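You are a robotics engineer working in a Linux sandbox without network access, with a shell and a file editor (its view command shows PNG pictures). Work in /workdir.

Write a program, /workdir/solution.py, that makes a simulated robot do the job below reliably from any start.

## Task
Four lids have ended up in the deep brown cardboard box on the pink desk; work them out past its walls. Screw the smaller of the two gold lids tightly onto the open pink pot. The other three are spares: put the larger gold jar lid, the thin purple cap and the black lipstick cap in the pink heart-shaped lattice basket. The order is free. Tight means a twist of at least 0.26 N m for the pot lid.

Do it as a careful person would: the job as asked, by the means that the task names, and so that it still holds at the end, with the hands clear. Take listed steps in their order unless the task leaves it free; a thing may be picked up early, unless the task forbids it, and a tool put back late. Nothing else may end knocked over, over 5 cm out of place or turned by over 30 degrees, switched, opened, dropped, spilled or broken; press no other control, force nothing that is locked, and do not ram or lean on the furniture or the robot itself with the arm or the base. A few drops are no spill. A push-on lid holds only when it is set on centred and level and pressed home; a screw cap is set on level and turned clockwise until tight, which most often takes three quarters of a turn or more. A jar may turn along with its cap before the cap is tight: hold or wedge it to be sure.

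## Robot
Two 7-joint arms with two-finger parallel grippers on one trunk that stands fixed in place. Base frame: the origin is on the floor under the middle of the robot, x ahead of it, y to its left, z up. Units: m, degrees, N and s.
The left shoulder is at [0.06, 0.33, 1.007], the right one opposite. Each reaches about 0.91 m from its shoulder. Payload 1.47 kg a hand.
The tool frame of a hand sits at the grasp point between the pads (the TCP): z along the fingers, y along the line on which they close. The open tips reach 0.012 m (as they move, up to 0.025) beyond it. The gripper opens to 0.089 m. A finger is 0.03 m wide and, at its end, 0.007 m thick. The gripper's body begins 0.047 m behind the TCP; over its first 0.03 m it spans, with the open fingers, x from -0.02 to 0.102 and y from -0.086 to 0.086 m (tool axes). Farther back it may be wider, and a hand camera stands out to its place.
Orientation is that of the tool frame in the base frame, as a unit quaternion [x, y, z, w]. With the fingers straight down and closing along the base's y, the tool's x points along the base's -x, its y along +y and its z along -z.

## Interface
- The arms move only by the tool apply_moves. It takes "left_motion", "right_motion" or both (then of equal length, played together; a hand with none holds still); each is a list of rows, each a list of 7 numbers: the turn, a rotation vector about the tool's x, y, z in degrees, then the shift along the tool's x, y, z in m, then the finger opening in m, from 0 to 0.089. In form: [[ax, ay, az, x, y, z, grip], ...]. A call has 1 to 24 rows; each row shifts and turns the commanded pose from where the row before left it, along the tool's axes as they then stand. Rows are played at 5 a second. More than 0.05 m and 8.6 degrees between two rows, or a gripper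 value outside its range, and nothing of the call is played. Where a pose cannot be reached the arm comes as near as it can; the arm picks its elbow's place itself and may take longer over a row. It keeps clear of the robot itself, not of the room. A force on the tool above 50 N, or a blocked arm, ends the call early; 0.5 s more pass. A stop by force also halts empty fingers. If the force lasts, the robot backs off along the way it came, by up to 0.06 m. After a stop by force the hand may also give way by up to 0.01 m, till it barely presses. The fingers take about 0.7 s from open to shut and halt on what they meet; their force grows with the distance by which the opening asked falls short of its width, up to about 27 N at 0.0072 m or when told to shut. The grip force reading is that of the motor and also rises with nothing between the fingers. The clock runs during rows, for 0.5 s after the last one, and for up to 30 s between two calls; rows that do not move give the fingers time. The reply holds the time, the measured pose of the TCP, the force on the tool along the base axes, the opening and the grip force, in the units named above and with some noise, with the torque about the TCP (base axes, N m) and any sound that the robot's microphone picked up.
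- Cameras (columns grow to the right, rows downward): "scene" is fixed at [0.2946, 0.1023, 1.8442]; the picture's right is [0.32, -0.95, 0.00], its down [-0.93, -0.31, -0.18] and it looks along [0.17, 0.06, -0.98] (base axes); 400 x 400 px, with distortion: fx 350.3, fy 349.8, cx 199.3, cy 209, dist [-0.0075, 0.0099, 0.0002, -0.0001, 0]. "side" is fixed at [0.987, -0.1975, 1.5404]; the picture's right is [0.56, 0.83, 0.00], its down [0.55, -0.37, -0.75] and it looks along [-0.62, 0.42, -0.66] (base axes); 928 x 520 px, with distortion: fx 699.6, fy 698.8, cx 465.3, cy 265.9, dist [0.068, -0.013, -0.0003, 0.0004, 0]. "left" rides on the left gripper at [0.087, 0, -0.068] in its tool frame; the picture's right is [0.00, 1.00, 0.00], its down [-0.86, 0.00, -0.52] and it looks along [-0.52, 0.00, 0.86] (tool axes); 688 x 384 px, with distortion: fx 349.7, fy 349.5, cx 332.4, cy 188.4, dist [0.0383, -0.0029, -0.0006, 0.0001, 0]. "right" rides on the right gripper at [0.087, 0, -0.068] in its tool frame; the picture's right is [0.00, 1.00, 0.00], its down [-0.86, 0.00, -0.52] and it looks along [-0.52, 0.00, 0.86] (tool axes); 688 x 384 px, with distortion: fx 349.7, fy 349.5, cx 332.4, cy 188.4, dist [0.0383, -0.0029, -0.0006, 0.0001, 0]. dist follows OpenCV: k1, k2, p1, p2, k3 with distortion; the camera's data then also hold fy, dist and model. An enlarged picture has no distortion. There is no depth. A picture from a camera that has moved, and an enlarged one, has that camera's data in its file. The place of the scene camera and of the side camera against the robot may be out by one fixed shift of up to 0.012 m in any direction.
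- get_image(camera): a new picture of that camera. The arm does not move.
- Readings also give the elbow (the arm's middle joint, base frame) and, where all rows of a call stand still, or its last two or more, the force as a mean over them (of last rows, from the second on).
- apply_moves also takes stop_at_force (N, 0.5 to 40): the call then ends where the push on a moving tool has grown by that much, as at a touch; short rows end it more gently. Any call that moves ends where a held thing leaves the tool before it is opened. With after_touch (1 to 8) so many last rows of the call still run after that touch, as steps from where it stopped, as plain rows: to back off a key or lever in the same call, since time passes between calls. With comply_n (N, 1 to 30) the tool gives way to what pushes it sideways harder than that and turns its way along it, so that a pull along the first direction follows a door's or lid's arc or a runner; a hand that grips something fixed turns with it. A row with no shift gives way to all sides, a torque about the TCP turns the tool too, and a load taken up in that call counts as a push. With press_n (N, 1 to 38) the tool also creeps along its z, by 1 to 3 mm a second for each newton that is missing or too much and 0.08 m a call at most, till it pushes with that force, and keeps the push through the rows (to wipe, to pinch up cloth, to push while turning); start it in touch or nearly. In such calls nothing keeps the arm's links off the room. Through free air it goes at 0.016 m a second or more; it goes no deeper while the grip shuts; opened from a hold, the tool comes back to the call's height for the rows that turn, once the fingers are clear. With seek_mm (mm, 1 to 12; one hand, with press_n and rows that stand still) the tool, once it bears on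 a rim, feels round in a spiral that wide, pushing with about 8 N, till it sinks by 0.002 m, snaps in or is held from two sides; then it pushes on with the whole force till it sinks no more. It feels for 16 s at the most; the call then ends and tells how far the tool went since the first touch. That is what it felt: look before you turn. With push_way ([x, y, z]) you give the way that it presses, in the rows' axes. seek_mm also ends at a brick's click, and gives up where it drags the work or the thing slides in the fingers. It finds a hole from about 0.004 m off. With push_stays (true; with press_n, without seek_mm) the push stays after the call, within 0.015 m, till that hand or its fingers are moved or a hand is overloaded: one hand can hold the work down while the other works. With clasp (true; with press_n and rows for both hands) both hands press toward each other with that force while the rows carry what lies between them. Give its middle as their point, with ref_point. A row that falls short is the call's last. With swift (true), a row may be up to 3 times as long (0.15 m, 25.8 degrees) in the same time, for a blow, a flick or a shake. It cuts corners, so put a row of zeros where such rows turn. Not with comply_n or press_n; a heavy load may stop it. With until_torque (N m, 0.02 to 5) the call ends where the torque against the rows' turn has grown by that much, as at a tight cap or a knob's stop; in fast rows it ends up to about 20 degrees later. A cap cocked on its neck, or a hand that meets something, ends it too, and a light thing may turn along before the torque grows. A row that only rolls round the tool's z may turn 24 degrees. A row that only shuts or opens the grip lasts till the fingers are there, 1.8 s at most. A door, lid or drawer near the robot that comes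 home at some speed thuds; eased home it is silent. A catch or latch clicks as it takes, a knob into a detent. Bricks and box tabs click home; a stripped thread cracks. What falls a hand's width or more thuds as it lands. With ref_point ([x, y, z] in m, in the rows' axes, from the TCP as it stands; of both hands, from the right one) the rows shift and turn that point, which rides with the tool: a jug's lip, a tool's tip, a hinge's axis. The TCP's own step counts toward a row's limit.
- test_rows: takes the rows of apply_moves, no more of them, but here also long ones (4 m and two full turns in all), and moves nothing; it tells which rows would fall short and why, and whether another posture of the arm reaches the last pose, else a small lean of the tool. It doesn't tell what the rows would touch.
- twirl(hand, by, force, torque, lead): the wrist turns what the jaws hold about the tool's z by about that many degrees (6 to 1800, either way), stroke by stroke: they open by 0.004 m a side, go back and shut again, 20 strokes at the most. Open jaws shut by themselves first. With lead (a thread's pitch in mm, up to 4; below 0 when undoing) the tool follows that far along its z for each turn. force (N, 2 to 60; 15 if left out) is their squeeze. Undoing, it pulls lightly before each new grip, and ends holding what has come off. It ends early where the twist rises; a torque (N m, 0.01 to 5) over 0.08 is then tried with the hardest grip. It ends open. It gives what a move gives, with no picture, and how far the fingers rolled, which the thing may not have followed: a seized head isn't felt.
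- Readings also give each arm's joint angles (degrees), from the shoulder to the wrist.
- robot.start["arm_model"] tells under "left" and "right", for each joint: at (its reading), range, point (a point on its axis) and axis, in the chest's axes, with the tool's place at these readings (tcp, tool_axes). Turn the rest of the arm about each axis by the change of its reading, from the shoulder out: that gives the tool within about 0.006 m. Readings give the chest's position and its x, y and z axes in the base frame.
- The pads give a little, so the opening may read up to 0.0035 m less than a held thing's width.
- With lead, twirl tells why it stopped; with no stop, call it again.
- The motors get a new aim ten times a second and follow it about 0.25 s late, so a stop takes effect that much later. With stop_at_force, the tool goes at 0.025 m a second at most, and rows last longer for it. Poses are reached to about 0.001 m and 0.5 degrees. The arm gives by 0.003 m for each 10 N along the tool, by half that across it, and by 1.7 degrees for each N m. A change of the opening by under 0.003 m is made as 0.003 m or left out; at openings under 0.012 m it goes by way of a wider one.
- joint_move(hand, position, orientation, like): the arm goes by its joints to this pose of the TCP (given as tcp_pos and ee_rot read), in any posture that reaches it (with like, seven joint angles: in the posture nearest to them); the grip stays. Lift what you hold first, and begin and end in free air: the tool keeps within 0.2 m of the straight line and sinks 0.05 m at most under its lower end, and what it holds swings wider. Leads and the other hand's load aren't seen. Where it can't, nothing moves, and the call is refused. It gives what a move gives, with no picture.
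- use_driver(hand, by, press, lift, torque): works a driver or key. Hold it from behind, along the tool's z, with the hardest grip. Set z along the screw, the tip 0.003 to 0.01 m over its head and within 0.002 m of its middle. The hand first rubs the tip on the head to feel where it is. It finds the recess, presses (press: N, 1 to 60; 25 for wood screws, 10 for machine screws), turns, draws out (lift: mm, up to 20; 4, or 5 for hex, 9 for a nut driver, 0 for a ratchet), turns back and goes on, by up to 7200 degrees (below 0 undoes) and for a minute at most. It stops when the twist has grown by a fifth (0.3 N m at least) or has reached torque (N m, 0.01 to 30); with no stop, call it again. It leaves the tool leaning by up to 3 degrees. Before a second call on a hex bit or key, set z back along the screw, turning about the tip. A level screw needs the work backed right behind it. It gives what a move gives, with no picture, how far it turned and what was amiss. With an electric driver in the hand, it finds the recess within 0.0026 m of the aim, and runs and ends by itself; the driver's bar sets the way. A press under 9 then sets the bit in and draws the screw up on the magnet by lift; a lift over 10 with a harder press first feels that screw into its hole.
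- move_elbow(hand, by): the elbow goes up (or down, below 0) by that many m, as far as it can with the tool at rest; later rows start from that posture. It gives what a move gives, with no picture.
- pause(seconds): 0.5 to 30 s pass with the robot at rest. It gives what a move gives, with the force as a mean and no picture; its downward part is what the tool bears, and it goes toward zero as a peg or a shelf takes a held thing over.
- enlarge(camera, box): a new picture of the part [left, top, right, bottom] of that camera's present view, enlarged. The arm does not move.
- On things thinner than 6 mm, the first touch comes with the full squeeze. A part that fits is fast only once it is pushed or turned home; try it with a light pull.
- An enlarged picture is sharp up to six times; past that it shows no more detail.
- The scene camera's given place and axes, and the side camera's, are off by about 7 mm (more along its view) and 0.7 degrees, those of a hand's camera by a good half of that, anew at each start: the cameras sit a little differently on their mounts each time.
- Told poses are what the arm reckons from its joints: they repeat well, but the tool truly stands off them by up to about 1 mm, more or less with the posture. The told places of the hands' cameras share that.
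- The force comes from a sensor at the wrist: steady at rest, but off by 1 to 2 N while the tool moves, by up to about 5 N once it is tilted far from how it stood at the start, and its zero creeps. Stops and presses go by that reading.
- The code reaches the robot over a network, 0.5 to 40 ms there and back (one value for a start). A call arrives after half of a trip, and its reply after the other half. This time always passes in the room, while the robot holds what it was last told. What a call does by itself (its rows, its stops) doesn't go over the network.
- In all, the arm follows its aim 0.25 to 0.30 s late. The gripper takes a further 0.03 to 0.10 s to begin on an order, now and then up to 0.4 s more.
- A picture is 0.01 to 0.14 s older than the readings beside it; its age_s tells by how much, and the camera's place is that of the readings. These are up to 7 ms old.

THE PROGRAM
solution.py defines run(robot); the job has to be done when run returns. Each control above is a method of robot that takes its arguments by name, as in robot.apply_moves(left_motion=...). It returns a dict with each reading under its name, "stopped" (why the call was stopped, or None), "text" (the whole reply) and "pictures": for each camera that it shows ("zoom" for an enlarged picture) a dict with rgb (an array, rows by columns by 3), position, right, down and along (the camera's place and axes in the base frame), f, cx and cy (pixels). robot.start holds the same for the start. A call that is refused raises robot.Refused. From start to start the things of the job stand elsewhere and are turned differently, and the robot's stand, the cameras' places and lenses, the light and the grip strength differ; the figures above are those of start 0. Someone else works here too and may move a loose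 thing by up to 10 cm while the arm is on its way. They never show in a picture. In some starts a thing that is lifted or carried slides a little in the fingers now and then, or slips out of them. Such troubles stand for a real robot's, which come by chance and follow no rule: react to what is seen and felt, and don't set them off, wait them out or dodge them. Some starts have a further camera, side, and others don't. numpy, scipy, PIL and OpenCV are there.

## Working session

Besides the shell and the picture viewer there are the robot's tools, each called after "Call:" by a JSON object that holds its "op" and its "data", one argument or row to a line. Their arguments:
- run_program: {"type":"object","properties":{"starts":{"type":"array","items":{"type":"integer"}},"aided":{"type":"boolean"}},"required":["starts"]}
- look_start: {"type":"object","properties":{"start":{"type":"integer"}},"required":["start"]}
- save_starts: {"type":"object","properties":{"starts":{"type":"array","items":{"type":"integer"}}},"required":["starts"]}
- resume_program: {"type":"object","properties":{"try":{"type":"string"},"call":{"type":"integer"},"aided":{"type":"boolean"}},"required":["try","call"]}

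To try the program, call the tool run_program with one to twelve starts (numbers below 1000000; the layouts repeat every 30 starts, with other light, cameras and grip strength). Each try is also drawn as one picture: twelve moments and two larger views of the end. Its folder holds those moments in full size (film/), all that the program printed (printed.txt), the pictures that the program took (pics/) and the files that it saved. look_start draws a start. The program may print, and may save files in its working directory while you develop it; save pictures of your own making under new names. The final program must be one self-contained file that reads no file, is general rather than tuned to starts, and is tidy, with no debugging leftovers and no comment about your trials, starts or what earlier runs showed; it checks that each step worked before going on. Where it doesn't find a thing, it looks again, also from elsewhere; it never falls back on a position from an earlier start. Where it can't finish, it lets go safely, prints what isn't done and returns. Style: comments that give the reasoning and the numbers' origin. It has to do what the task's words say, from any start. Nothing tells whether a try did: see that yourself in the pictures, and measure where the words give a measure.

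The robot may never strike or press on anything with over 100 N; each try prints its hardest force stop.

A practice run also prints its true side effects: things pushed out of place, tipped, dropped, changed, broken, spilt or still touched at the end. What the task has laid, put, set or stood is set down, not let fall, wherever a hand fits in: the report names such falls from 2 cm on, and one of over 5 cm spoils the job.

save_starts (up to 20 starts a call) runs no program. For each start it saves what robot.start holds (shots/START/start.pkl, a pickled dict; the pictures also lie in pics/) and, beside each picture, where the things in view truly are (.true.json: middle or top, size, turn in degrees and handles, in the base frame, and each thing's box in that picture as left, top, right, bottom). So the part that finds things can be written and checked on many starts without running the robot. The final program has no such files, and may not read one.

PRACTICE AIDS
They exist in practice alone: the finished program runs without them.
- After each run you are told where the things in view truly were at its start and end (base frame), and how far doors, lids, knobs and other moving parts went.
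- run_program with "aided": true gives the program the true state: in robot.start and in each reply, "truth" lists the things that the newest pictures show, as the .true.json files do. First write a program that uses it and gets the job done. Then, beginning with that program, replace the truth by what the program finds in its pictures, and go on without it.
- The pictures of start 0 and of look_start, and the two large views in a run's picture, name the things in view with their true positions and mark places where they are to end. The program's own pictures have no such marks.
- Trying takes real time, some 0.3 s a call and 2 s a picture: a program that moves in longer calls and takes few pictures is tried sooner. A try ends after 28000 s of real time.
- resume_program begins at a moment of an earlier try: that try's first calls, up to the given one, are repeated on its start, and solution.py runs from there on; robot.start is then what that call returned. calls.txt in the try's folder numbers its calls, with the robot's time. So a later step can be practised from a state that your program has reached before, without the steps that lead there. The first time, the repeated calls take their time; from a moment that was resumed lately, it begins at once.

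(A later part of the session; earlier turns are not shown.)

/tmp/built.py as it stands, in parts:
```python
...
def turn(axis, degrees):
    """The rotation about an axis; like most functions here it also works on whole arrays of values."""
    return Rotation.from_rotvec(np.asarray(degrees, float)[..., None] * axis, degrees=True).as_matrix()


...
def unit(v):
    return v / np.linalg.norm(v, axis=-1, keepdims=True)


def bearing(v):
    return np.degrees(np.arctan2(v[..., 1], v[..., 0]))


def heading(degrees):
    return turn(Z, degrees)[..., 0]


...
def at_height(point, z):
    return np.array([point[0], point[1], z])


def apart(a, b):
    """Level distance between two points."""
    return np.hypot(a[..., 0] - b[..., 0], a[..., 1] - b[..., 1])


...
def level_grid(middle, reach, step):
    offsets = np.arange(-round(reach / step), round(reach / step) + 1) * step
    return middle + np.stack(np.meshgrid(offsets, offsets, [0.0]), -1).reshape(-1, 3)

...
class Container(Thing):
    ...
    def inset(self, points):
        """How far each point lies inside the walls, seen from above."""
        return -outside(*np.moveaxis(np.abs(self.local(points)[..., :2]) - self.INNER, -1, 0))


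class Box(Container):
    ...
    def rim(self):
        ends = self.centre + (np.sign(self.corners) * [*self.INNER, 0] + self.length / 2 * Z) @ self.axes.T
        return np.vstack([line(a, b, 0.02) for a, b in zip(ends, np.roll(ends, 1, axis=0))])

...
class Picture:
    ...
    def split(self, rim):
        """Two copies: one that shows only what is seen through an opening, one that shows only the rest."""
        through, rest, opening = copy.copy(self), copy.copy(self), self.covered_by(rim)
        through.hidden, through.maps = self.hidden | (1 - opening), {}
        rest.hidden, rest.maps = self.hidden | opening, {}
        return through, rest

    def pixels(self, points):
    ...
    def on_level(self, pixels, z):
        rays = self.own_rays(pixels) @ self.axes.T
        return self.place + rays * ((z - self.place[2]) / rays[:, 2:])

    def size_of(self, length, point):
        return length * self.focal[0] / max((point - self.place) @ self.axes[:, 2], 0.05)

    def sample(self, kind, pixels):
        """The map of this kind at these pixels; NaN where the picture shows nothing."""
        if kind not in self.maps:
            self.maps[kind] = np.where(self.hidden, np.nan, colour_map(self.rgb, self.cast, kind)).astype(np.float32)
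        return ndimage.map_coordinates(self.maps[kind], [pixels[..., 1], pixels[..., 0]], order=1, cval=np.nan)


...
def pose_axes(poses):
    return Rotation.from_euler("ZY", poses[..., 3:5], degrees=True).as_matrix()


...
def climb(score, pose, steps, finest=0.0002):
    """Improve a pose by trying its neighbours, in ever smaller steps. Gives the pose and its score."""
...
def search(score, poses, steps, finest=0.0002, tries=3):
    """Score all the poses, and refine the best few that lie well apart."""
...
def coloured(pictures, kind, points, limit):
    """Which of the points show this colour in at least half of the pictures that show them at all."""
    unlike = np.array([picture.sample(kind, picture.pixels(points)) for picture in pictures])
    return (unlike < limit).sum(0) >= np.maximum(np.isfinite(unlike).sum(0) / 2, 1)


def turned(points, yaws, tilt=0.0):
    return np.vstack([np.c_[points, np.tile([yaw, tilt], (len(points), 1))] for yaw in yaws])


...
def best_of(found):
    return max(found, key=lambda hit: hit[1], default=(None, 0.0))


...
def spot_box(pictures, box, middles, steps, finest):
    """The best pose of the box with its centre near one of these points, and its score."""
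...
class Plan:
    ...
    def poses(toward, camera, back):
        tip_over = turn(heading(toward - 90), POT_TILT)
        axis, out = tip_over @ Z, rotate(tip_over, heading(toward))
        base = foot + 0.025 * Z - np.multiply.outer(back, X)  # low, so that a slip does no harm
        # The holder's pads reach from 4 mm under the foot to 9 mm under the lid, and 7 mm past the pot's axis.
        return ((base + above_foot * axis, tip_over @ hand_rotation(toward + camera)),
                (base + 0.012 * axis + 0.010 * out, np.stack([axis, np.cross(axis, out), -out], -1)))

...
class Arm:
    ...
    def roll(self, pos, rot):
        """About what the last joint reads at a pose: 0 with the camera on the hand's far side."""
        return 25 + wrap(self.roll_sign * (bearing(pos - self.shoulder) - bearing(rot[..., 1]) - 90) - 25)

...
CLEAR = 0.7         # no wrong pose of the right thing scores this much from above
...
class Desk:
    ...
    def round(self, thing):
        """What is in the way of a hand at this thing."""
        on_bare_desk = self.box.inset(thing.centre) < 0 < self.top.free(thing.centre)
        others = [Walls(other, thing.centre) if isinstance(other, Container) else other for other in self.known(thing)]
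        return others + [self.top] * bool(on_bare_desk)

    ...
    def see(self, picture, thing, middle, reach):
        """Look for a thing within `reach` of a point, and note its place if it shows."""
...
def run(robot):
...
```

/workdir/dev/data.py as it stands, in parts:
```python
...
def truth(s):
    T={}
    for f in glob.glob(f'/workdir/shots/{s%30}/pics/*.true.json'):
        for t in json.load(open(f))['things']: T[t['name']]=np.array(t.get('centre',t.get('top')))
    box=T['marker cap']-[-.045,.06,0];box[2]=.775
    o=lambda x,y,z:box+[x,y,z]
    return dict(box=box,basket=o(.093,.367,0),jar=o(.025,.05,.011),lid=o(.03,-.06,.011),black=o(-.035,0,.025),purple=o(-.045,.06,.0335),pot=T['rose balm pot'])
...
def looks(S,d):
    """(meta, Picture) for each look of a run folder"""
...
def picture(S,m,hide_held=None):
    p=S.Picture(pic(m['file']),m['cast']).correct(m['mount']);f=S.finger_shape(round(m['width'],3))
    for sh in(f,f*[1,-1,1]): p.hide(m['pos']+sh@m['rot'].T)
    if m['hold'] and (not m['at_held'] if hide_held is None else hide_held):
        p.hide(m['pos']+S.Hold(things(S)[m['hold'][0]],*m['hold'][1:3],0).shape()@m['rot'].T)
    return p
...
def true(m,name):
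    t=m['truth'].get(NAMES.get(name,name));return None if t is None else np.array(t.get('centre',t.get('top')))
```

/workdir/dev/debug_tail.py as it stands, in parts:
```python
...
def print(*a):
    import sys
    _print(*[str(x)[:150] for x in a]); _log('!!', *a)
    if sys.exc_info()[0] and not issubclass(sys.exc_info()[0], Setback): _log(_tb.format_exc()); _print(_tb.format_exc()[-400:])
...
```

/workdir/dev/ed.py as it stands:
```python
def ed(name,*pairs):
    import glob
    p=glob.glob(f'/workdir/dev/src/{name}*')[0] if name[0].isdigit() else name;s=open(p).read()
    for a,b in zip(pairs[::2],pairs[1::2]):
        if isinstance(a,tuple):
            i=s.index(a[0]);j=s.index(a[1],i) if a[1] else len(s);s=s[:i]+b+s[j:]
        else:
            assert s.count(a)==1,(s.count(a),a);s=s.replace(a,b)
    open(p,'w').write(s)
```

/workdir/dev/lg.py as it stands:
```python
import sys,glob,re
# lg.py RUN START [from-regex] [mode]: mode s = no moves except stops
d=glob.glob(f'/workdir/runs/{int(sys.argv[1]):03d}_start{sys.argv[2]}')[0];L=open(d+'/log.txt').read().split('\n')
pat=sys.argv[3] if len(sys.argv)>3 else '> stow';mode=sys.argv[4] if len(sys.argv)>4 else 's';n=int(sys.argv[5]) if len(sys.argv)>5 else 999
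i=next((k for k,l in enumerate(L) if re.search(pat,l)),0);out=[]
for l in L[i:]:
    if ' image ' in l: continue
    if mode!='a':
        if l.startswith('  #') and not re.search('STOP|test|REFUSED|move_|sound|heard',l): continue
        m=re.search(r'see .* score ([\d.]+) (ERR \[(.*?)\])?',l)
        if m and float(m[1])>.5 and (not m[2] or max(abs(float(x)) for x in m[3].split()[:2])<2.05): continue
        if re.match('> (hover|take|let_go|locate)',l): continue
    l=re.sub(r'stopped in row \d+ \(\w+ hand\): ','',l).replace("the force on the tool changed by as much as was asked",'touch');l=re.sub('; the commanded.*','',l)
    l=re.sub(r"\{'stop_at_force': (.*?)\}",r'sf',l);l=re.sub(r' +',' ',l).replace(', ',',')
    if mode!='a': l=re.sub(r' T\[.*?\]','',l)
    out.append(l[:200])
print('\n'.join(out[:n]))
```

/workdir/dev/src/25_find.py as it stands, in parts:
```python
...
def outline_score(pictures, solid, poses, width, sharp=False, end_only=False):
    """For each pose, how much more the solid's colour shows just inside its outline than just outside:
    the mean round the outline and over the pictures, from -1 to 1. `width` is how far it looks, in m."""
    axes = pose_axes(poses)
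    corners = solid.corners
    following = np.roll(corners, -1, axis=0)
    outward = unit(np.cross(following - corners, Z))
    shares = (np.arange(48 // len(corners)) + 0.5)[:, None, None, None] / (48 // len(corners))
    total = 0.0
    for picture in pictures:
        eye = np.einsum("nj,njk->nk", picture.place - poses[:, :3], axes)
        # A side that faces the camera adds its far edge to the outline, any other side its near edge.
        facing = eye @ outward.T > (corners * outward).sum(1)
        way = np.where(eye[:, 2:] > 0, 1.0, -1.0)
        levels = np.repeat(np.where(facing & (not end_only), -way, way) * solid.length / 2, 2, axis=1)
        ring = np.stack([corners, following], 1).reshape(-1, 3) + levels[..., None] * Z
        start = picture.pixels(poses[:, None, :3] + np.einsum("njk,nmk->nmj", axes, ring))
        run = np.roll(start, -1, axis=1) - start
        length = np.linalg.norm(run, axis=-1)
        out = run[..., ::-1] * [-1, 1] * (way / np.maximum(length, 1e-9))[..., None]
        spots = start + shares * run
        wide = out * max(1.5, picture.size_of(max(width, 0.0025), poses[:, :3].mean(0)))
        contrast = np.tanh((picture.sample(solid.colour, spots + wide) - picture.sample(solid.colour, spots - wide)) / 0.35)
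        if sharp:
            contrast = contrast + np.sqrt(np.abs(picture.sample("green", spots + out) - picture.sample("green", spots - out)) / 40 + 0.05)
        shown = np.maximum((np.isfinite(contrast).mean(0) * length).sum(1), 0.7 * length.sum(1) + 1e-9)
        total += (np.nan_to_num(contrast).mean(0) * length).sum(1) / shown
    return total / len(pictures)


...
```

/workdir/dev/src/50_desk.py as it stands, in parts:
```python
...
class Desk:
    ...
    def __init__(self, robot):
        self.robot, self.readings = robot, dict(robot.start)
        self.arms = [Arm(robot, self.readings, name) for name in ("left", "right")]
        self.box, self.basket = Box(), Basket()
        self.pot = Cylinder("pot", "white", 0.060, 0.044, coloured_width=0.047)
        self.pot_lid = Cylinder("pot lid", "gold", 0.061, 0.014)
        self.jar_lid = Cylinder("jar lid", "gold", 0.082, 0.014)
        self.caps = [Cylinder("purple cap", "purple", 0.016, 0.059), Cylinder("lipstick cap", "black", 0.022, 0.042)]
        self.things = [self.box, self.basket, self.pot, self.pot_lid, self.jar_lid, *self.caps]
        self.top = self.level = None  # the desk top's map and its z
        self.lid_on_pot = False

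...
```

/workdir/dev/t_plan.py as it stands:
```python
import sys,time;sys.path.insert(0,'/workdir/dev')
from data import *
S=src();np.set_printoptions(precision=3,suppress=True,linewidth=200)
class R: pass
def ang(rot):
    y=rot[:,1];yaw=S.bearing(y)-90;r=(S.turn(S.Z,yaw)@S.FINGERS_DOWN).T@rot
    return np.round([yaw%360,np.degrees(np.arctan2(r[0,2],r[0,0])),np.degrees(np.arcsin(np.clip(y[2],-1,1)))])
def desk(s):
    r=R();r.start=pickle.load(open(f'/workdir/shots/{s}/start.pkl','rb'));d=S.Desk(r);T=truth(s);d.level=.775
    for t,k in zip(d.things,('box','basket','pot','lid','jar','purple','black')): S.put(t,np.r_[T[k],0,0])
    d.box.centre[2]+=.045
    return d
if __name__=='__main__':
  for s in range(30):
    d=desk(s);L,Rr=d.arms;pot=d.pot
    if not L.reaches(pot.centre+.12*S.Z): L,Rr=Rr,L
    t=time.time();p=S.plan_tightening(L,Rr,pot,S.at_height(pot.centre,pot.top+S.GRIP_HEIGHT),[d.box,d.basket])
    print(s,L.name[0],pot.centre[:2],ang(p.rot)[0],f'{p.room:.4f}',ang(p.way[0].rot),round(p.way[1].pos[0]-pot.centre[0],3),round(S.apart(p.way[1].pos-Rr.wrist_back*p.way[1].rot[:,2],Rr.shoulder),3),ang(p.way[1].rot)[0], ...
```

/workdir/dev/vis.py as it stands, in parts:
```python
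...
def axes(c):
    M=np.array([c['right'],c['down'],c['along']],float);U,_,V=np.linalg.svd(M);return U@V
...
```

```bash
cd /workdir/dev; cat > /tmp/e1.py <<'E'
import sys;sys.path.insert(0,'/workdir/dev')
from ed import ed
ed('25',('def spot_box','def edge_score'),'''def spot_box(pictures, box, middles, steps, finest):
    """The best pose of the box with its centre near one of these points, and its score. Its last pose is tried first."""
    score = functools.partial(outline_score, pictures, box)
    found = [] if box.axes is None else [climb(score, last_pose(box), [0.004, 0.004, 0, 2, 0], finest)]
    if best_of(found)[1] < CLEAR:
        found += search(score, turned(middles[coloured(pictures, "brown", middles, 0.2)], range(0, 180, 15)), steps, finest)
    return best_of(found)


''',
'''def outline_score(''','''def last_pose(thing):
    lying = abs(thing.axes[2, 2]) < 0.5
    return np.r_[thing.centre, bearing(thing.axes[:, 2 if lying else 0]), 90 * lying]


def outline_score(''',
'''    along = thing.axes[:, 2]
    last = np.r_[thing.centre, bearing(along), 90 * thing.lying]
''','''    last = last_pose(thing)
''',
'climb(score, np.r_[basket.centre, bearing(basket.axes[:, 0]), 0], steps)','climb(score, last_pose(basket), steps)')
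ed('50','''        for _ in range(3):
            pose, score = spot_box(pictures, self.box, middles, [0.016, 0.016, 0.016, 8, 0], 0.004)
''','''        ring = 0.2 * heading(np.arange(0, 360, 30)) - self.box.length / 2 * Z  # much of it is the pink desk
        for _ in range(3):
            on_desk = coloured(pictures, "pink", middles[:, None] + ring, 0.1).mean(1) > 0.3
            pose, score = spot_box(pictures, self.box, middles[on_desk], [0.016, 0.016, 0.016, 8, 0], 0.004)
''')
E
python3 /tmp/e1.py
cat > t_box.py <<'E'
import sys,time;sys.path.insert(0,'/workdir/dev')
from t_plan import *
from multiprocessing import Pool
def one(dd):
    s=int(dd.split('start')[-1]);L=looks(S,dd);d=desk(s%30);T=truth(s);out=[];R=[];rng=np.random.default_rng(s)
    rest=[m for m in L if np.any(m['mount']) and m['file']];c0,a0=rest[0]['things']['box']
    for m in rest:
        p=picture(S,m);d.level=m['level'];mid=p.on_level([p.middle],d.level+.045)[0]
        if S.apart(mid,c0)>.16 or abs(m['width']-.089)>.003 or m['pos'][2]<d.level+.2: continue
        for shift in(0,1):
            d.box.centre=c0+shift*.08*S.heading(rng.uniform(0,360));d.box.axes=S.turn(S.Z,shift*rng.uniform(-20,20))@a0
            ok=d.see(p,d.box,d.box.centre,.12);e=S.apart(d.box.centre,c0)*1e3
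            sc=S.outline_score([p],d.box,S.last_pose(d.box)[None],.0002)[0]
            R.append((shift,ok,e,sc))
            if e>6: out.append(f"   #{m['n']} shift {shift} ok {ok} err {e:.0f} score {sc:.2f} true {S.outline_score([p],d.box,np.r_[c0,0,0][None],.0002)[0]:.2f}")
    R=np.array(R,float)
    return '\n'.join([f"{dd[-11:]} n {len(R)//2} score {np.percentile(R[R[:,0]==0,3],[0,10,50]).round(2)}"]+out)
if __name__=='__main__':
    D=[d for a in sys.argv[1:] for d in sorted(glob.glob('/workdir/runs/'+a))]
    with Pool(2) as P: print('\n'.join(P.map(one,D,1)))
E
export OMP_NUM_THREADS=1; time python3 t_box.py '022*' '023*' '024*' 2>&1 | tail -60
```

```text
   #314 shift 0 ok True err 68 score 0.73 true -0.01
   #314 shift 1 ok False err 80 score 0.01 true -0.01
   #317 shift 0 ok True err 68 score 0.73 true 0.00
   #317 shift 1 ok True err 68 score 0.73 true 0.00
   #320 shift 0 ok True err 68 score 0.72 true 0.00
   #320 shift 1 ok True err 68 score 0.72 true 0.00
   #323 shift 0 ok True err 67 score 0.72 true 0.01
   #323 shift 1 ok True err 67 score 0.72 true 0.01
   #328 shift 0 ok True err 71 score 0.86 true 0.03
   #328 shift 1 ok True err 70 score 0.86 true 0.03
   #341 shift 0 ok True err 53 score 0.49 true 0.03
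   #341 shift 1 ok True err 70 score 0.73 true 0.03
   #354 shift 0 ok True err 53 score 0.50 true 0.01
   #354 shift 1 ok True err 70 score 0.73 true 0.01
/022_start7 n 37 score [0.54 0.73 0.87]
   #246 shift 0 ok True err 10 score 0.87 true -0.09
   #246 shift 1 ok True err 11 score 0.86 true -0.09
   #252 shift 0 ok True err 11 score 0.92 true -0.08
   #252 shift 1 ok True err 11 score 0.91 true -0.08
   #265 shift 0 ok True err 35 score 0.87 true -0.02
   #265 shift 1 ok True err 35 score 0.87 true -0.02
   #276 shift 0 ok True err 35 score 0.87 true -0.04
   #276 shift 1 ok True err 35 score 0.87 true -0.04
   #282 shift 0 ok True err 35 score 0.85 true -0.01
   #282 shift 1 ok True err 35 score 0.85 true -0.01
   #295 shift 0 ok True err 46 score 0.78 true 0.01
   #295 shift 1 ok True err 46 score 0.78 true 0.01
   #301 shift 0 ok True err 46 score 0.90 true 0.02
   #301 shift 1 ok True err 46 score 0.90 true 0.02
   #304 shift 0 ok True err 45 score 0.84 true -0.00
   #304 shift 1 ok True err 45 score 0.84 true -0.00
   #315 shift 0 ok True err 46 score 0.90 true 0.02
   #315 shift 1 ok True err 46 score 0.90 true 0.02
   #318 shift 0 ok True err 45 score 0.84 true -0.02
   #318 shift 1 ok True err 45 score 0.84 true -0.02
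   #321 shift 0 ok True err 46 score 0.90 true 0.03
   #321 shift 1 ok True err 46 score 0.90 true 0.03
   #324 shift 0 ok True err 46 score 0.86 true 0.02
   #324 shift 1 ok True err 46 score 0.86 true 0.02
   #338 shift 0 ok True err 46 score 0.89 true -0.02
   #338 shift 1 ok True err 46 score 0.89 true -0.02
   #364 shift 0 ok True err 44 score 0.76 true 0.05
   #364 shift 1 ok True err 44 score 0.76 true 0.05
   #377 shift 0 ok True err 45 score 0.88 true 0.05
   #377 shift 1 ok True err 45 score 0.88 true 0.05
   #396 shift 0 ok True err 45 score 0.86 true -0.01
   #396 shift 1 ok True err 45 score 0.86 true -0.01
/023_start0 n 8 score [0.54 0.78 0.89]
/023_start4 n 6 score [0.88 0.89 0.9 ]
/023_start6 n 6 score [0.9  0.9  0.91]
/023_start8 n 6 score [0.87 0.88 0.89]
024_start10 n 6 score [0.89 0.89 0.91]
024_start13 n 6 score [0.88 0.89 0.91]
024_start20 n 11 score [0.58 0.58 0.84]
   #82 shift 1 ok True err 43 score 0.49 true 0.58
/024_start3 n 26 score [0.49 0.6  0.9 ]
   #124 shift 1 ok True err 18 score 0.54 true 0.87
   #164 shift 1 ok True err 14 score 0.53 true 0.77
   #248 shift 1 ok True err 41 score 0.60 true 0.80
   #253 shift 1 ok True err 43 score 0.52 true 0.87
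real	0m12.360s
user	0m19.746s
sys	0m1.054s
```

```bash
cd /workdir/dev; cat > /tmp/e1.py <<'E'
import sys;sys.path.insert(0,'/workdir/dev')
from ed import ed
ed('25','''turned(middles[coloured(pictures, "brown", middles, 0.2)], range(0, 180, 15)), steps, finest)''','''turned(middles, range(0, 180, 15)), steps, finest)''')
ed('50','''            on_desk = coloured(pictures, "pink", middles[:, None] + ring, 0.1).mean(1) > 0.3
            pose, score = spot_box(pictures, self.box, middles[on_desk], [0.016, 0.016, 0.016, 8, 0], 0.004)
''','''            brown = middles[coloured(pictures, "brown", middles, 0.2)]
            on_desk = brown[coloured(pictures, "pink", brown[:, None] + ring, 0.1).mean(1) > 0.3]
            pose, score = spot_box(pictures, self.box, on_desk, [0.016, 0.016, 0.016, 8, 0], 0.004)
''')
E
python3 /tmp/e1.py; export OMP_NUM_THREADS=1; time python3 t_box.py '023*' '024*' 2>&1 | tail -60;  python3 t_box.py '022*' '021*' '020*' | awk '/start/{print} /shift/{ if ($9+0 < $11-0.02) print }'
```

```text
/023_start0 n 8 score [0.54 0.78 0.89]
/023_start4 n 6 score [0.88 0.89 0.9 ]
/023_start6 n 6 score [0.9  0.9  0.91]
/023_start8 n 6 score [0.87 0.88 0.89]
024_start10 n 6 score [0.89 0.89 0.91]
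024_start13 n 6 score [0.88 0.89 0.91]
024_start20 n 11 score [0.58 0.58 0.84]
/024_start3 n 26 score [0.49 0.6  0.9 ]
022_start10 n 13 score [0.45 0.72 0.89]
022_start13 n 35 score [-0.01  0.01  0.78]
   #316 shift 1 ok False err 80 score -0.05 true -0.02
   #319 shift 1 ok False err 80 score -0.03 true 0.03
   #509 shift 1 ok False err 80 score -0.01 true 0.02
/022_start3 n 35 score [0.49 0.72 0.87]
/022_start7 n 37 score [0.54 0.73 0.87]
/021_start0 n 8 score [0.86 0.87 0.9 ]
/021_start1 n 2 score [0.88 0.88 0.89]
021_start10 n 7 score [0.89 0.89 0.9 ]
021_start20 n 3 score [0.6  0.66 0.87]
021_start25 n 2 score [0.92 0.93 0.93]
/021_start9 n 2 score [0.92 0.92 0.92]
020_start19 n 9 score [0.59 0.72 0.89]
020_start22 n 6 score [0.86 0.87 0.89]
/020_start5 n 7 score [0.66 0.78 0.89]
/020_start9 n 8 score [0.59 0.59 0.89]
real	0m5.928s
user	0m9.238s
sys	0m0.508s
```

```bash
cd /workdir/dev; python3 lg.py 024 3 'stow +jar' a 400 | grep -v "apply\|move_\|test " | cut -c1-170 | sed -n 1,140p
```

```text
> stow jar lid
> locate left basket
 see basket [ 0.6124 0.3864 0.773 179.625 0. ] score 0.42 ERR [ -0.6 -0.6 -63. ] tilt 0 yaw -90.0
 see basket [ 0.6119 0.3856 0.773 180. 0. ] score 0.54 ERR [ -1.1 -1.4 -63. ] tilt 0 yaw -90.0
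> locate left jar lid
 see box [0.5184 0.0192 0.818 0. 0. ] score 0.88 ERR [-1.6 -0.8 -2. ] tilt 0 yaw -90.0
 see jar lid [0.5431 0.0691 0.784 0. 0. ] score 0.65 ERR [-1.9 -0.9 -2. ] tilt 0 yaw -90.0
 see jar lid [0.5431 0.0691 0.784 0. 0. ] score 0.65 ERR [-1.9 -0.9 -2. ] tilt 0 yaw -90.0
 see pot lid [ 0.5481 -0.04 0.784 0. 0. ] score 0.79 ERR [-1.9 0. -2. ] tilt 0 yaw -90.0
 see purple cap [0.473 0.0795 0.8065 0. 0. ] score 0.99 ERR [-2. -0.5 -1.5] tilt 0 yaw -90.0
 see lipstick cap [0.4831 0.0194 0.798 0. 0. ] score 0.79 ERR [-1.9 -0.6 -2. ] tilt 0 yaw -90.0
> pick left jar lid 
 plan_grasp [0.5461 0.0709 0.8008] [210. 30. 0.] room 0.0031 w0.082 [0. 0. 0.]
 plan_grasp [0.558 0.0557 0.801 ] [201. 32. 0.] room 0.0096 w0.082 [ 0.0122 -0.0144 0. ]
> slide left jar lid 
> hover left jar lid 
 plan_grasp [0.558 0.0557 0.801 ] [201. 32. 0.] room 0.0096 w0.082 [ 0.0122 -0.0144 0. ]
 plan_slide [0.54 0.0712 0.8153] [180. 0. 0.] room 0.0120 w0.0 [ 0.017 -0.02 0. ]
 see jar lid [0.5428 0.069 0.784 0. 0. ] score 0.51 ERR [-2.3 -1. -2. ] tilt 0 yaw -90.0
 see jar lid [0.5428 0.0689 0.784 0. 0. ] score 0.57 ERR [-2.2 -1.1 -2. ] tilt 0 yaw -90.0
 level +0.0013 -> 0.7743
> locate left jar lid
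 see box [ 0.5184 0.0196 0.8193 -0.125 0. ] score 0.87 ERR [-1.6 -0.4 -0.7] tilt 0 yaw -90.0
 see jar lid [0.5545 0.0554 0.7853 0. 0. ] score 0.69 ERR [-2.5 -0.6 -0.7] tilt 0 yaw -90.0
 see jar lid [0.5545 0.0555 0.7853 0. 0. ] score 0.69 ERR [-2.5 -0.5 -0.7] tilt 0 yaw -90.0
 see pot lid [ 0.5481 -0.0399 0.7853 0. 0. ] score 0.67 ERR [-1.9 0.1 -0.7] tilt 0 yaw -90.0
 see pot lid [ 0.5481 -0.04 0.7853 0. 0. ] score 0.67 ERR [-1.9 0. -0.7] tilt 0 yaw -90.0
 see purple cap [0.4735 0.0796 0.8078 0. 0. ] score 0.99 ERR [-1.5 -0.4 -0.2] tilt 0 yaw -90.0
 see lipstick cap [0.4834 0.02 0.7993 0. 0. ] score 0.79 ERR [-1.6 -0. -0.7] tilt 0 yaw -90.0
 plan_grasp [0.5574 0.0565 0.8022] [201. 31. 0.] room 0.0096 w0.082 [0. 0. 0.]
> hover left jar lid 
 plan_grasp [0.5574 0.0565 0.8022] [201. 31. 0.] room 0.0096 w0.082 [0. 0. 0.]
 see jar lid [0.5555 0.0551 0.7853 0. 0. ] score 0.79 ERR [-1.5 -0.9 -0.7] tilt 0 yaw -90.0
 level -0.0003 -> 0.7741
> take left jar lid 
> hover left basket 
 plan_stowing [0.6007 0.3964 0.83 ] [ 4. -0. 9.] room 0.0030 w0.0 None
!! put the jar lid in the basket: the jar lid slipped out of the fingers
> make_safe 
> stow jar lid
> locate left jar lid
 see box [ 0.5184 0.02 0.8191 -0.125 0. ] score 0.90 ERR [-1.6 0. -0.9] tilt 0 yaw -90.0
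 see jar lid [0.5456 0.0778 0.7851 0. 0. ] score 0.71 ERR [-2.4 -0.2 -0.9] tilt 0 yaw -85.0
 see pot lid [ 0.548 -0.0391 0.7851 0. 0. ] score 0.82 ERR [-2. 0.9 -0.9] tilt 0 yaw -90.0
 see purple cap [0.4731 0.0795 0.8076 0. 0. ] score 0.99 ERR [-1.9 -0.5 -0.4] tilt 0 yaw -90.0
 see lipstick cap [0.4847 0.0202 0.7991 0. 0. ] score 0.00 ERR [-0.3 0.2 -0.9] tilt 0 yaw -90.0
 see lipstick cap [0.4852 0.0209 0.7991 0. 0. ] score 0.50 ERR [ 0.2 0.9 -0.9] tilt 0 yaw -90.0
 see lipstick cap [ 0.3714 0.0971 0.7851 51.375 90. ] score 0.18 ERR [-113.6 77.1 -14.9] tilt 0 yaw -90.0
> pick left jar lid 
 plan_grasp [0.5479 0.0798 0.802 ] [220. 31. 0.] room 0.0022 w0.082 [0. 0. 0.]
 plan_grasp [0.5578 0.0565 0.802 ] [201. 32. 0.] room 0.0097 w0.082 [ 0.0095 -0.0223 0. ]
> slide left jar lid 
> hover left jar lid 
 plan_grasp [0.5578 0.0565 0.802 ] [201. 32. 0.] room 0.0097 w0.082 [ 0.0095 -0.0223 0. ]
 plan_slide [0.542 0.0719 0.8163] [180. 0. 0.] room 0.0120 w0.0 [ 0.0132 -0.031 0. ]
 see jar lid [0.5462 0.0773 0.7851 0. 0. ] score 0.55 ERR [-1.8 -0.7 -0.9] tilt 0 yaw -85.0
 see jar lid [0.5462 0.0772 0.7851 0. 0. ] score 0.55 ERR [-1.8 -0.8 -0.9] tilt 0 yaw -85.0
 level +0.0001 -> 0.7741
> locate left jar lid
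 see box [ 0.5184 0.0195 0.8191 -0.125 0. ] score 0.86 ERR [-1.6 -0.5 -0.9] tilt 0 yaw -90.0
 see jar lid [0.5548 0.0565 0.7851 0. 0. ] score 0.71 ERR [-2.2 -0.5 -0.9] tilt 0 yaw -85.0
 see pot lid [ 0.5482 -0.0401 0.7851 0. 0. ] score 0.67 ERR [-1.8 -0.1 -0.9] tilt 0 yaw -90.0
 see pot lid [ 0.5482 -0.0401 0.7851 0. 0. ] score 0.68 ERR [-1.8 -0.1 -0.9] tilt 0 yaw -90.0
 see purple cap [0.4736 0.0795 0.8076 0. 0. ] score 0.99 ERR [-1.4 -0.5 -0.4] tilt 0 yaw -90.0
 see lipstick cap [0.4836 0.0196 0.7991 0. 0. ] score 0.78 ERR [-1.4 -0.4 -0.9] tilt 0 yaw -90.0
 plan_grasp [0.5576 0.0576 0.8021] [202. 32. 0.] room 0.0091 w0.082 [0. 0. 0.]
> hover left jar lid 
 plan_grasp [0.5576 0.0576 0.8021] [202. 32. 0.] room 0.0091 w0.082 [0. 0. 0.]
 see jar lid [0.5558 0.0564 0.7851 0. 0. ] score 0.80 ERR [-1.2 -0.6 -0.9] tilt 0 yaw -85.0
 level +0.0001 -> 0.7742
> take left jar lid 
> hover left basket 
 plan_stowing [0.6003 0.3976 0.8305] [ 0. 0. 11.] room 0.0030 w0.0 None
!! put the jar lid in the basket: the jar lid slipped out of the fingers
> make_safe 
> stow jar lid
> locate left jar lid
 see box [ 0.5185 0.0194 0.8192 -0.0625 0. ] score 0.84 ERR [-1.5 -0.6 -0.8] tilt 0 yaw -90.0
 see jar lid [0.5331 0.0242 0.7852 0. 0. ] score 0.28 ERR [-1.9 0.2 -7.8] tilt 10 yaw 3.0
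 see jar lid [0.5976 0.0997 0.7812 0. 0. ] score 0.27 ERR [ 62.6 75.7 -11.8] tilt 10 yaw 3.0
 see box [ 0.5186 0.019 0.8192 -0.25 0. ] score 0.49 ERR [-1.4 -1. -0.8] tilt 0 yaw -90.0
 see jar lid [0.5333 0.0244 0.7852 0. 0. ] score 0.36 ERR [-1.7 0.4 -7.8] tilt 10 yaw 3.0
 see jar lid [0.5273 0.265 0.7812 0. 0. ] score 0.20 ERR [ -7.7 241. -11.8] tilt 10 yaw 3.0
 see box [ 0.5186 0.0188 0.8192 -0.125 0. ] score 0.51 ERR [-1.4 -1.3 -0.8] tilt 0 yaw -90.0
 see jar lid [0.5326 0.0238 0.7852 0. 0. ] score 0.55 ERR [-2.4 -0.2 -7.8] tilt 10 yaw 3.0
 see jar lid [0.533 0.0228 0.7852 0. 0. ] score 0.50 ERR [-2. -1.2 -7.8] tilt 10 yaw 3.0
 see jar lid None score 0.00 
 see box [ 0.5187 0.0191 0.8192 -0.25 0. ] score 0.88 ERR [-1.3 -0.9 -0.8] tilt 0 yaw -90.0
 see jar lid [0.5337 0.0231 0.7852 0. 0. ] score 0.63 ERR [-1.3 -0.9 -7.8] tilt 10 yaw 3.0
 see jar lid [0.5331 0.0227 0.7852 0. 0. ] score 0.44 ERR [-1.9 -1.3 -7.8] tilt 10 yaw 3.0
 see jar lid None score 0.00 
 see jar lid None score 0.00 
 see jar lid [0.4372 0.2556 0.7812 0. 0. ] score 0.16 ERR [-97.8 231.6 -11.8] tilt 10 yaw 3.0
 see jar lid [0.5352 0.0115 0.7852 0. 0. ] score 0.31 ERR [ 0.2 -12.5 -7.8] tilt 10 yaw 3.0
 see jar lid [0.4639 0.2682 0.7812 0. 0. ] score 0.15 ERR [-71.1 244.2 -11.8] tilt 10 yaw 3.0
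 see jar lid [0.5304 0.0286 0.7852 0. 0. ] score 0.47 ERR [-4.6 4.6 -7.8] tilt 10 yaw 3.0
 see jar lid [0.4675 0.1154 0.7812 0. 0. ] score 0.24 ERR [-67.5 91.4 -11.8] tilt 10 yaw 3.0
 see box [0.5191 0.0188 0.8192 0.125 0. ] score 0.55 ERR [-0.9 -1.3 -0.8] tilt 0 yaw -90.0
 see jar lid [0.5351 0.0229 0.7852 0. 0. ] score 0.53 ERR [ 0.1 -1.1 -7.8] tilt 10 yaw 3.0
 see jar lid [0.533 0.0229 0.7852 0. 0. ] score 0.47 ERR [-2. -1.1 -7.8] tilt 10 yaw 3.0
 see jar lid None score 0.00 
 see box [ 0.5176 0.019 0.8192 -0.25 0. ] score 0.87 ERR [-2.4 -1. -0.8] tilt 0 yaw -90.0
 see jar lid [0.5356 0.0231 0.7852 0. 0. ] score 0.56 ERR [ 0.6 -0.9 -7.8] tilt 10 yaw 3.0
 see jar lid [0.5327 0.0228 0.7852 0. 0. ] score 0.47 ERR [-2.3 -1.2 -7.8] tilt 10 yaw 3.0
 see jar lid None score 0.00 
 see jar lid [0.5357 0.024 0.7852 0. 0. ] score 0.45 ERR [ 0.7 -0. -7.8] tilt 10 yaw 3.0
 see jar lid [ 0.603 -0.0644 0.7812 0. 0. ] score 0.18 ERR [ 68. -88.4 -11.8] tilt 10 yaw 3.0
 see jar lid [0.5358 0.0231 0.7852 0. 0. ] score 0.47 ERR [ 0.8 -0.9 -7.8] tilt 10 yaw 3.0
 see jar lid [ 0.4729 -0.0947 0.7812 0. 0. ] score 0.14 ERR [ -62.1 -118.7 -11.8] tilt 10 yaw 3.0
 see box [ 0.5185 -0.0037 0.8192 -0.125 0. ] score 0.48 ERR [ -1.5 -23.8 -0.8] tilt 0 yaw -90.0
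 see jar lid [ 0.5575 -0.0308 0.7852 0. 0. ] score 0.34 ERR [ 22.5 -54.8 -7.8] tilt 10 yaw 3.0
 see jar lid [0.4187 0.1171 0.7812 0. 0. ] score 0.30 ERR [-116.3 93.1 -11.8] tilt 10 yaw 3.0
 see jar lid None score 0.00 
 see jar lid [0.5691 0.1104 0.7812 0. 0. ] score 0.27 ERR [ 34.1 86.4 -11.8] tilt 10 yaw 3.0
 see jar lid [0.5282 0.019 0.7852 0. 0. ] score 0.16 ERR [-6.8 -5. -7.8] tilt 10 yaw 3.0
 see jar lid [0.4091 0.0743 0.7812 0. 0. ] score 0.28 ERR [-125.9 50.3 -11.8] tilt 10 yaw 3.0
 see jar lid [ 0.5375 -0.0342 0.7852 0. 0. ] score 0.35 ERR [ 2.5 -58.2 -7.8] tilt 10 yaw 3.0
 see jar lid [0.4627 0.1076 0.7812 0. 0. ] score 0.32 ERR [-72.3 83.6 -11.8] tilt 10 yaw 3.0
 see box [ 0.5187 0.0195 0.8192 -0.375 0. ] score 0.63 ERR [-1.3 -0.5 -0.8] tilt 0 yaw -90.0
 see jar lid [0.5299 0.0161 0.7852 0. 0. ] score 0.36 ERR [-5.1 -7.9 -7.8] tilt 10 yaw 3.0
 see jar lid [0.5754 0.2238 0.7812 0. 0. ] score 0.29 ERR [ 40.4 199.8 -11.8] tilt 10 yaw 3.0
 see box [ 0.5187 0.019 0.8192 -0.0625 0. ] score 0.71 ERR [-1.3 -1. -0.8] tilt 0 yaw -90.0
 see jar lid [0.5344 0.0226 0.7852 0. 0. ] score 0.62 ERR [-0.6 -1.4 -7.8] tilt 10 yaw 3.0
 see jar lid [0.5331 0.0224 0.7852 0. 0. ] score 0.50 ERR [-1.9 -1.6 -7.8] tilt 10 yaw 3.0
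 see jar lid None score 0.00 
 see jar lid [ 0.5605 -0.0333 0.7852 0. 0. ] score 0.45 ERR [ 25.5 -57.3 -7.8] tilt 10 yaw 3.0
 see jar lid [ 0.5764 -0.0999 0.7812 0. 0. ] score 0.15 ERR [ 41.4 -123.9 -11.8] tilt 10 yaw 3.0
 see jar lid [ 0.5394 -0.038 0.7852 0. 0. ] score 0.33 ERR [ 4.4 -62. -7.8] tilt 10 yaw 3.0
 see jar lid [ 0.4695 -0.0888 0.7812 0. 0. ] score 0.26 ERR [ -65.5 -112.8 -11.8] tilt 10 yaw 3.0
!! put the jar lid in the basket: the jar lid is not to be seen on the desk
> make_safe 
> stow purple cap
> locate left purple cap
 see box [ 0.518 0.019 0.8192 -0.125 0. ] score 0.84 ERR [-2. -1. -0.8] tilt 0 yaw -90.0
 see purple cap [0.4735 0.079 0.8077 0. 0. ] score 0.99 ERR [-1.5 -1. -0.3] tilt 0 yaw -90.0
 see pot [0.3664 0.0304 0.7962 0. 0. ] score 0.70 ERR [-0.6 0.4 -0.8] tilt 0 yaw -108.0
 see pot lid [ 0.5476 -0.0407 0.7852 0. 0. ] score 0.68 ERR [-2.4 0.3 -0.8] tilt 0 yaw -90.0
 see pot lid [ 0.5476 -0.0407 0.7852 0. 0. ] score 0.68 ERR [-2.4 0.3 -0.8] tilt 0 yaw -90.0
 see lipstick cap [0.4811 0.018 0.7992 0. 0. ] score 0.60 ERR [-1.9 -1. -0.8] tilt 0 yaw -92.0
 see lipstick cap [0.481 0.0181 0.7992 0. 0. ] score 0.60 ERR [-2. -0.9 -0.8] tilt 0 yaw -92.0
```

```bash
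cd /workdir/dev; grep -n "image\|see jar" ../runs/024_start3/log.txt | grep -B1 "tilt 10" | grep image | head -12; cat pm.py
```

```text
262:  #115 image left
267:  #118 image left
272:  #121 image left
276:  #124 image left
280:  #127 image left
284:  #130 image left
292:  #136 image left
296:  #139 image left
300:  #142 image left
304:  #145 image left
308:  #148 image left
312:  #151 image left
import sys,glob,re,cv2,numpy as np,os
# pm.py RUN START n1 n2 ... : montage of the pictures of these calls
def files(d):
    out={}
    calls=[(int(m[1]),m[2]) for m in re.finditer(r'#(\d+) image (\w+)',open(d+'/log.txt').read())]
    for cam in set(c for _,c in calls):
        fs=sorted([f for f in glob.glob(f'{d}/pics/*_{cam}.png') if not os.path.basename(f).startswith('000')],key=lambda f:int(os.path.basename(f).split('_')[0]))
        out.update(zip([n for n,c in calls if c==cam],fs))
    return out
if __name__=='__main__':
    d=glob.glob(f'/workdir/runs/{int(sys.argv[1]):03d}_start{sys.argv[2]}')[0];F=files(d);ims=[]
    for n in map(int,sys.argv[3:]):
        n=min(k for k in F if k>=n);im=cv2.resize(cv2.imread(F[n]),(688,384));cv2.putText(im,str(n),(5,20),0,.7,(0,255,0),2);ims.append(im)
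    if len(ims)%2 and len(ims)>1: ims.append(0*ims[0])
    cv2.imwrite('/workdir/dev/m.png',ims[0] if len(ims)==1 else np.vstack([np.hstack(ims[i:i+2]) for i in range(0,len(ims),2)]))
```

```bash
cd /workdir/dev; python3 pm.py 24 3 115 118 121 124
```

```text
(no output)
```

View /workdir/dev/m.png

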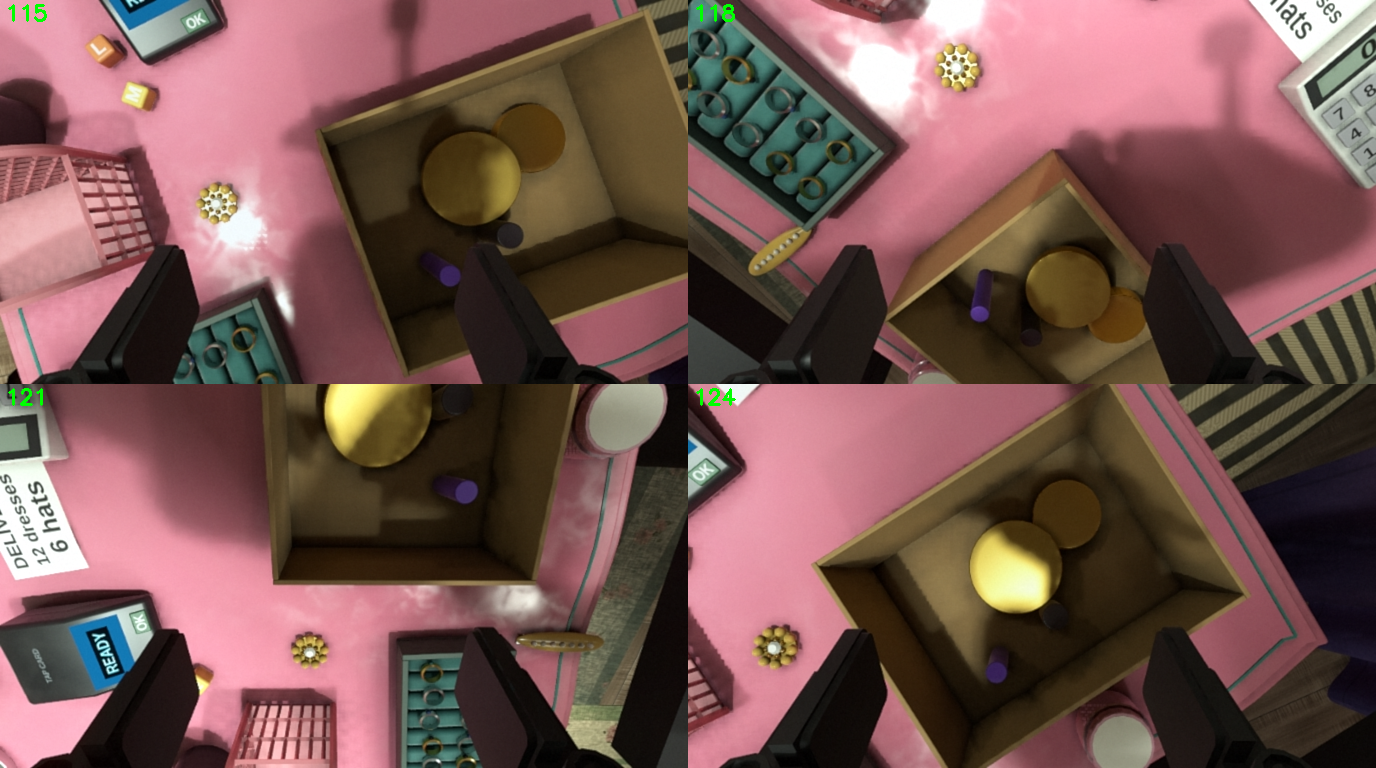

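```bash
cd /workdir/dev; cat > t_gold.py <<'E'
import sys,time;sys.path.insert(0,'/workdir/dev')
from t_plan import *
from multiprocessing import Pool
import functools
def parts(picture,solid,poses,width,end_only):
    axes=S.pose_axes(poses);corners=solid.corners;following=np.roll(corners,-1,axis=0);Z=S.Z
    outward=S.unit(np.cross(following-corners,Z));shares=(np.arange(2)+.5)[:,None,None,None]/2
    eye=np.einsum("nj,njk->nk",picture.place-poses[:,:3],axes)
    facing=eye@outward.T>(corners*outward).sum(1);way=np.where(eye[:,2:]>0,1.,-1.)
    levels=np.repeat(np.where(facing&(not end_only),-way,way)*solid.length/2,2,axis=1)
    ring=np.stack([corners,following],1).reshape(-1,3)+levels[...,None]*Z
    start=picture.pixels(poses[:,None,:3]+np.einsum("njk,nmk->nmj",axes,ring));run=np.roll(start,-1,axis=1)-start
    length=np.linalg.norm(run,axis=-1);out=run[...,::-1]*[-1,1]*(way/np.maximum(length,1e-9))[...,None]
    spots=start+shares*run;wide=out*max(1.5,picture.size_of(max(width,.0025),poses[:,:3].mean(0)))
    dc=picture.sample('gold',spots+wide)-picture.sample('gold',spots-wide)
    dl=picture.sample('light',spots+wide)-picture.sample('light',spots-wide)
    return dc,dl,length
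V={'base':lambda dc,dl:np.tanh(dc/.35),
   'soft.2':lambda dc,dl:np.tanh(dc/.2),
   'mul1':lambda dc,dl:np.tanh(dc*(1+np.abs(dl)/.5)/.35),
   'mul2':lambda dc,dl:np.tanh(dc*(1+np.abs(dl)/.25)/.35),
   'add.3':lambda dc,dl:np.tanh((dc+.3*np.abs(dl))/.35),
   'add.5':lambda dc,dl:np.tanh((dc+.5*np.abs(dl)-.05)/.35),
   'sadd.3':lambda dc,dl:np.tanh((dc-.3*dl)/.35),
   'cap.15':lambda dc,dl:np.tanh((dc+.2*np.tanh(np.abs(dl)/.3)-.05)/.35),
}
def score(f,p,t,poses,width):
    tot=0
    for e in(False,True):
        dc,dl,length=parts(p,t,poses,width,e);c=f(dc,dl)
        shown=np.maximum((np.isfinite(c).mean(0)*length).sum(1),.7*length.sum(1)+1e-9)
        tot=tot+(np.nan_to_num(c).mean(0)*length).sum(1)/shown/2
    return tot
def one(dd):
    s=int(dd.split('start')[-1]);L=looks(S,dd);d=desk(s%30);R=[]
    rest=[m for m in L if np.any(m['mount']) and m['file'] and not m['hold']]
    for m in rest:
        p=picture(S,m);d.level=m['level'];d.lid_on_pot=m['lid_on_pot']
        for t in d.things: t.centre,t.axes=m['things'][t.name]
        mid=p.on_level([p.middle],d.level+.045)[0];bt=true(m,'box')
        if bt is None or S.apart(mid,bt)>.13 or S.apart(d.box.centre,bt)>.005: continue
        through,_=p.split(d.box.rim())
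        for t in(d.jar_lid,d.pot_lid):
            c=true(m,t.name);inbox=c is not None and d.box.inset(c)>0;tilt=m['truth'].get(t.name,{}).get('tilt',0)
            pl=S.level_grid(S.at_height(d.box.centre,d.level+.004),.12,.004);pl=pl[d.box.inset(pl)>0]
            pl=pl[S.coloured([through],'gold',pl+t.length*S.Z,.6)]
            for k,f in V.items():
                sc=functools.partial(score,f,through,t)
                found=S.search(sc,S.turned(pl+t.length/2*S.Z,[0]),[.003,.003,0,0,0],.0008,tries=4)
                good=[v for q,v in found if inbox and S.apart(q,c)<.008];bad=[v for q,v in found if not(inbox and S.apart(q,c)<.016)]
                R.append((dd[-11:],m['n'],t.name,k,inbox and S.apart(mid,c)<.06,tilt,max(good,default=0),max(bad,default=0),p.place[2]-d.level))
    return R
if __name__=='__main__':
    D=[d for a in sys.argv[1:] for d in sorted(glob.glob('/workdir/runs/'+a))]
    with Pool(2) as P: R=sum(P.map(one,D,1),[])
    pickle.dump(R,open('/tmp/gold.pkl','wb'))
    for n in('jar lid','pot lid'):
        for k in V:
            r=[x for x in R if x[2]==n and x[3]==k];g=[x[6] for x in r if x[4] and x[5]%180<3];gt=[x[6] for x in r if x[4] and x[5]%180>=3];b=[x[7] for x in r]
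            print(n,k.ljust(7),'flat',len(g),np.percentile(g,[0,3,10,50]).round(2),'tilted',len(gt),np.percentile(gt or [0],[0,10,25,50]).round(2),'false',np.percentile(b,[50,90,98,100]).round(2))
E
export OMP_NUM_THREADS=1; time python3 t_gold.py '020*' '021*' '022*' '023*' '024*'
```

```text
jar lid base    flat 128 [0.39 0.5  0.56 0.75] tilted 10 [0.   0.39 0.47 0.49] false [0.26 0.35 0.4  0.52]
jar lid soft.2  flat 128 [0.47 0.59 0.7  0.89] tilted 10 [0.   0.49 0.58 0.65] false [0.32 0.42 0.47 0.56]
jar lid mul1    flat 128 [0.51 0.62 0.75 0.93] tilted 10 [0.   0.48 0.57 0.64] false [0.3  0.41 0.45 0.55]
jar lid mul2    flat 128 [0.55 0.65 0.79 0.97] tilted 10 [0.   0.51 0.6  0.71] false [0.33 0.43 0.5  0.56]
jar lid add.3   flat 128 [0.68 0.78 0.85 0.92] tilted 10 [0.55 0.72 0.74 0.76] false [0.34 0.43 0.48 0.56]
jar lid add.5   flat 128 [0.66 0.86 0.9  0.95] tilted 10 [0.74 0.8  0.82 0.82] false [0.3  0.4  0.48 0.52]
jar lid sadd.3  flat 128 [0.67 0.76 0.85 0.92] tilted 10 [0.55 0.71 0.74 0.75] false [0.26 0.34 0.39 0.49]
jar lid cap.15  flat 128 [0.58 0.66 0.74 0.85] tilted 10 [0.49 0.58 0.62 0.66] false [0.3  0.39 0.45 0.53]
pot lid base    flat 86 [0.   0.54 0.62 0.76] tilted 0 [0. 0. 0. 0.] false [0.29 0.42 0.51 0.78]
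pot lid soft.2  flat 86 [0.   0.69 0.76 0.92] tilted 0 [0. 0. 0. 0.] false [0.37 0.5  0.58 0.9 ]
pot lid mul1    flat 86 [0.   0.66 0.73 0.88] tilted 0 [0. 0. 0. 0.] false [0.36 0.48 0.58 0.85]
pot lid mul2    flat 86 [0.   0.7  0.77 0.93] tilted 0 [0. 0. 0. 0.] false [0.4  0.51 0.65 0.9 ]
pot lid add.3   flat 86 [0.   0.71 0.76 0.85] tilted 0 [0. 0. 0. 0.] false [0.42 0.51 0.64 0.84]
pot lid add.5   flat 86 [0.   0.73 0.8  0.86] tilted 0 [0. 0. 0. 0.] false [0.4  0.49 0.64 0.84]
pot lid sadd.3  flat 86 [0.   0.65 0.67 0.81] tilted 0 [0. 0. 0. 0.] false [0.35 0.46 0.62 0.75]
pot lid cap.15  flat 86 [0.   0.67 0.73 0.83] tilted 0 [0. 0. 0. 0.] false [0.36 0.46 0.58 0.84]
real	5m30.776s
user	10m9.864s
sys	0m3.732s
```

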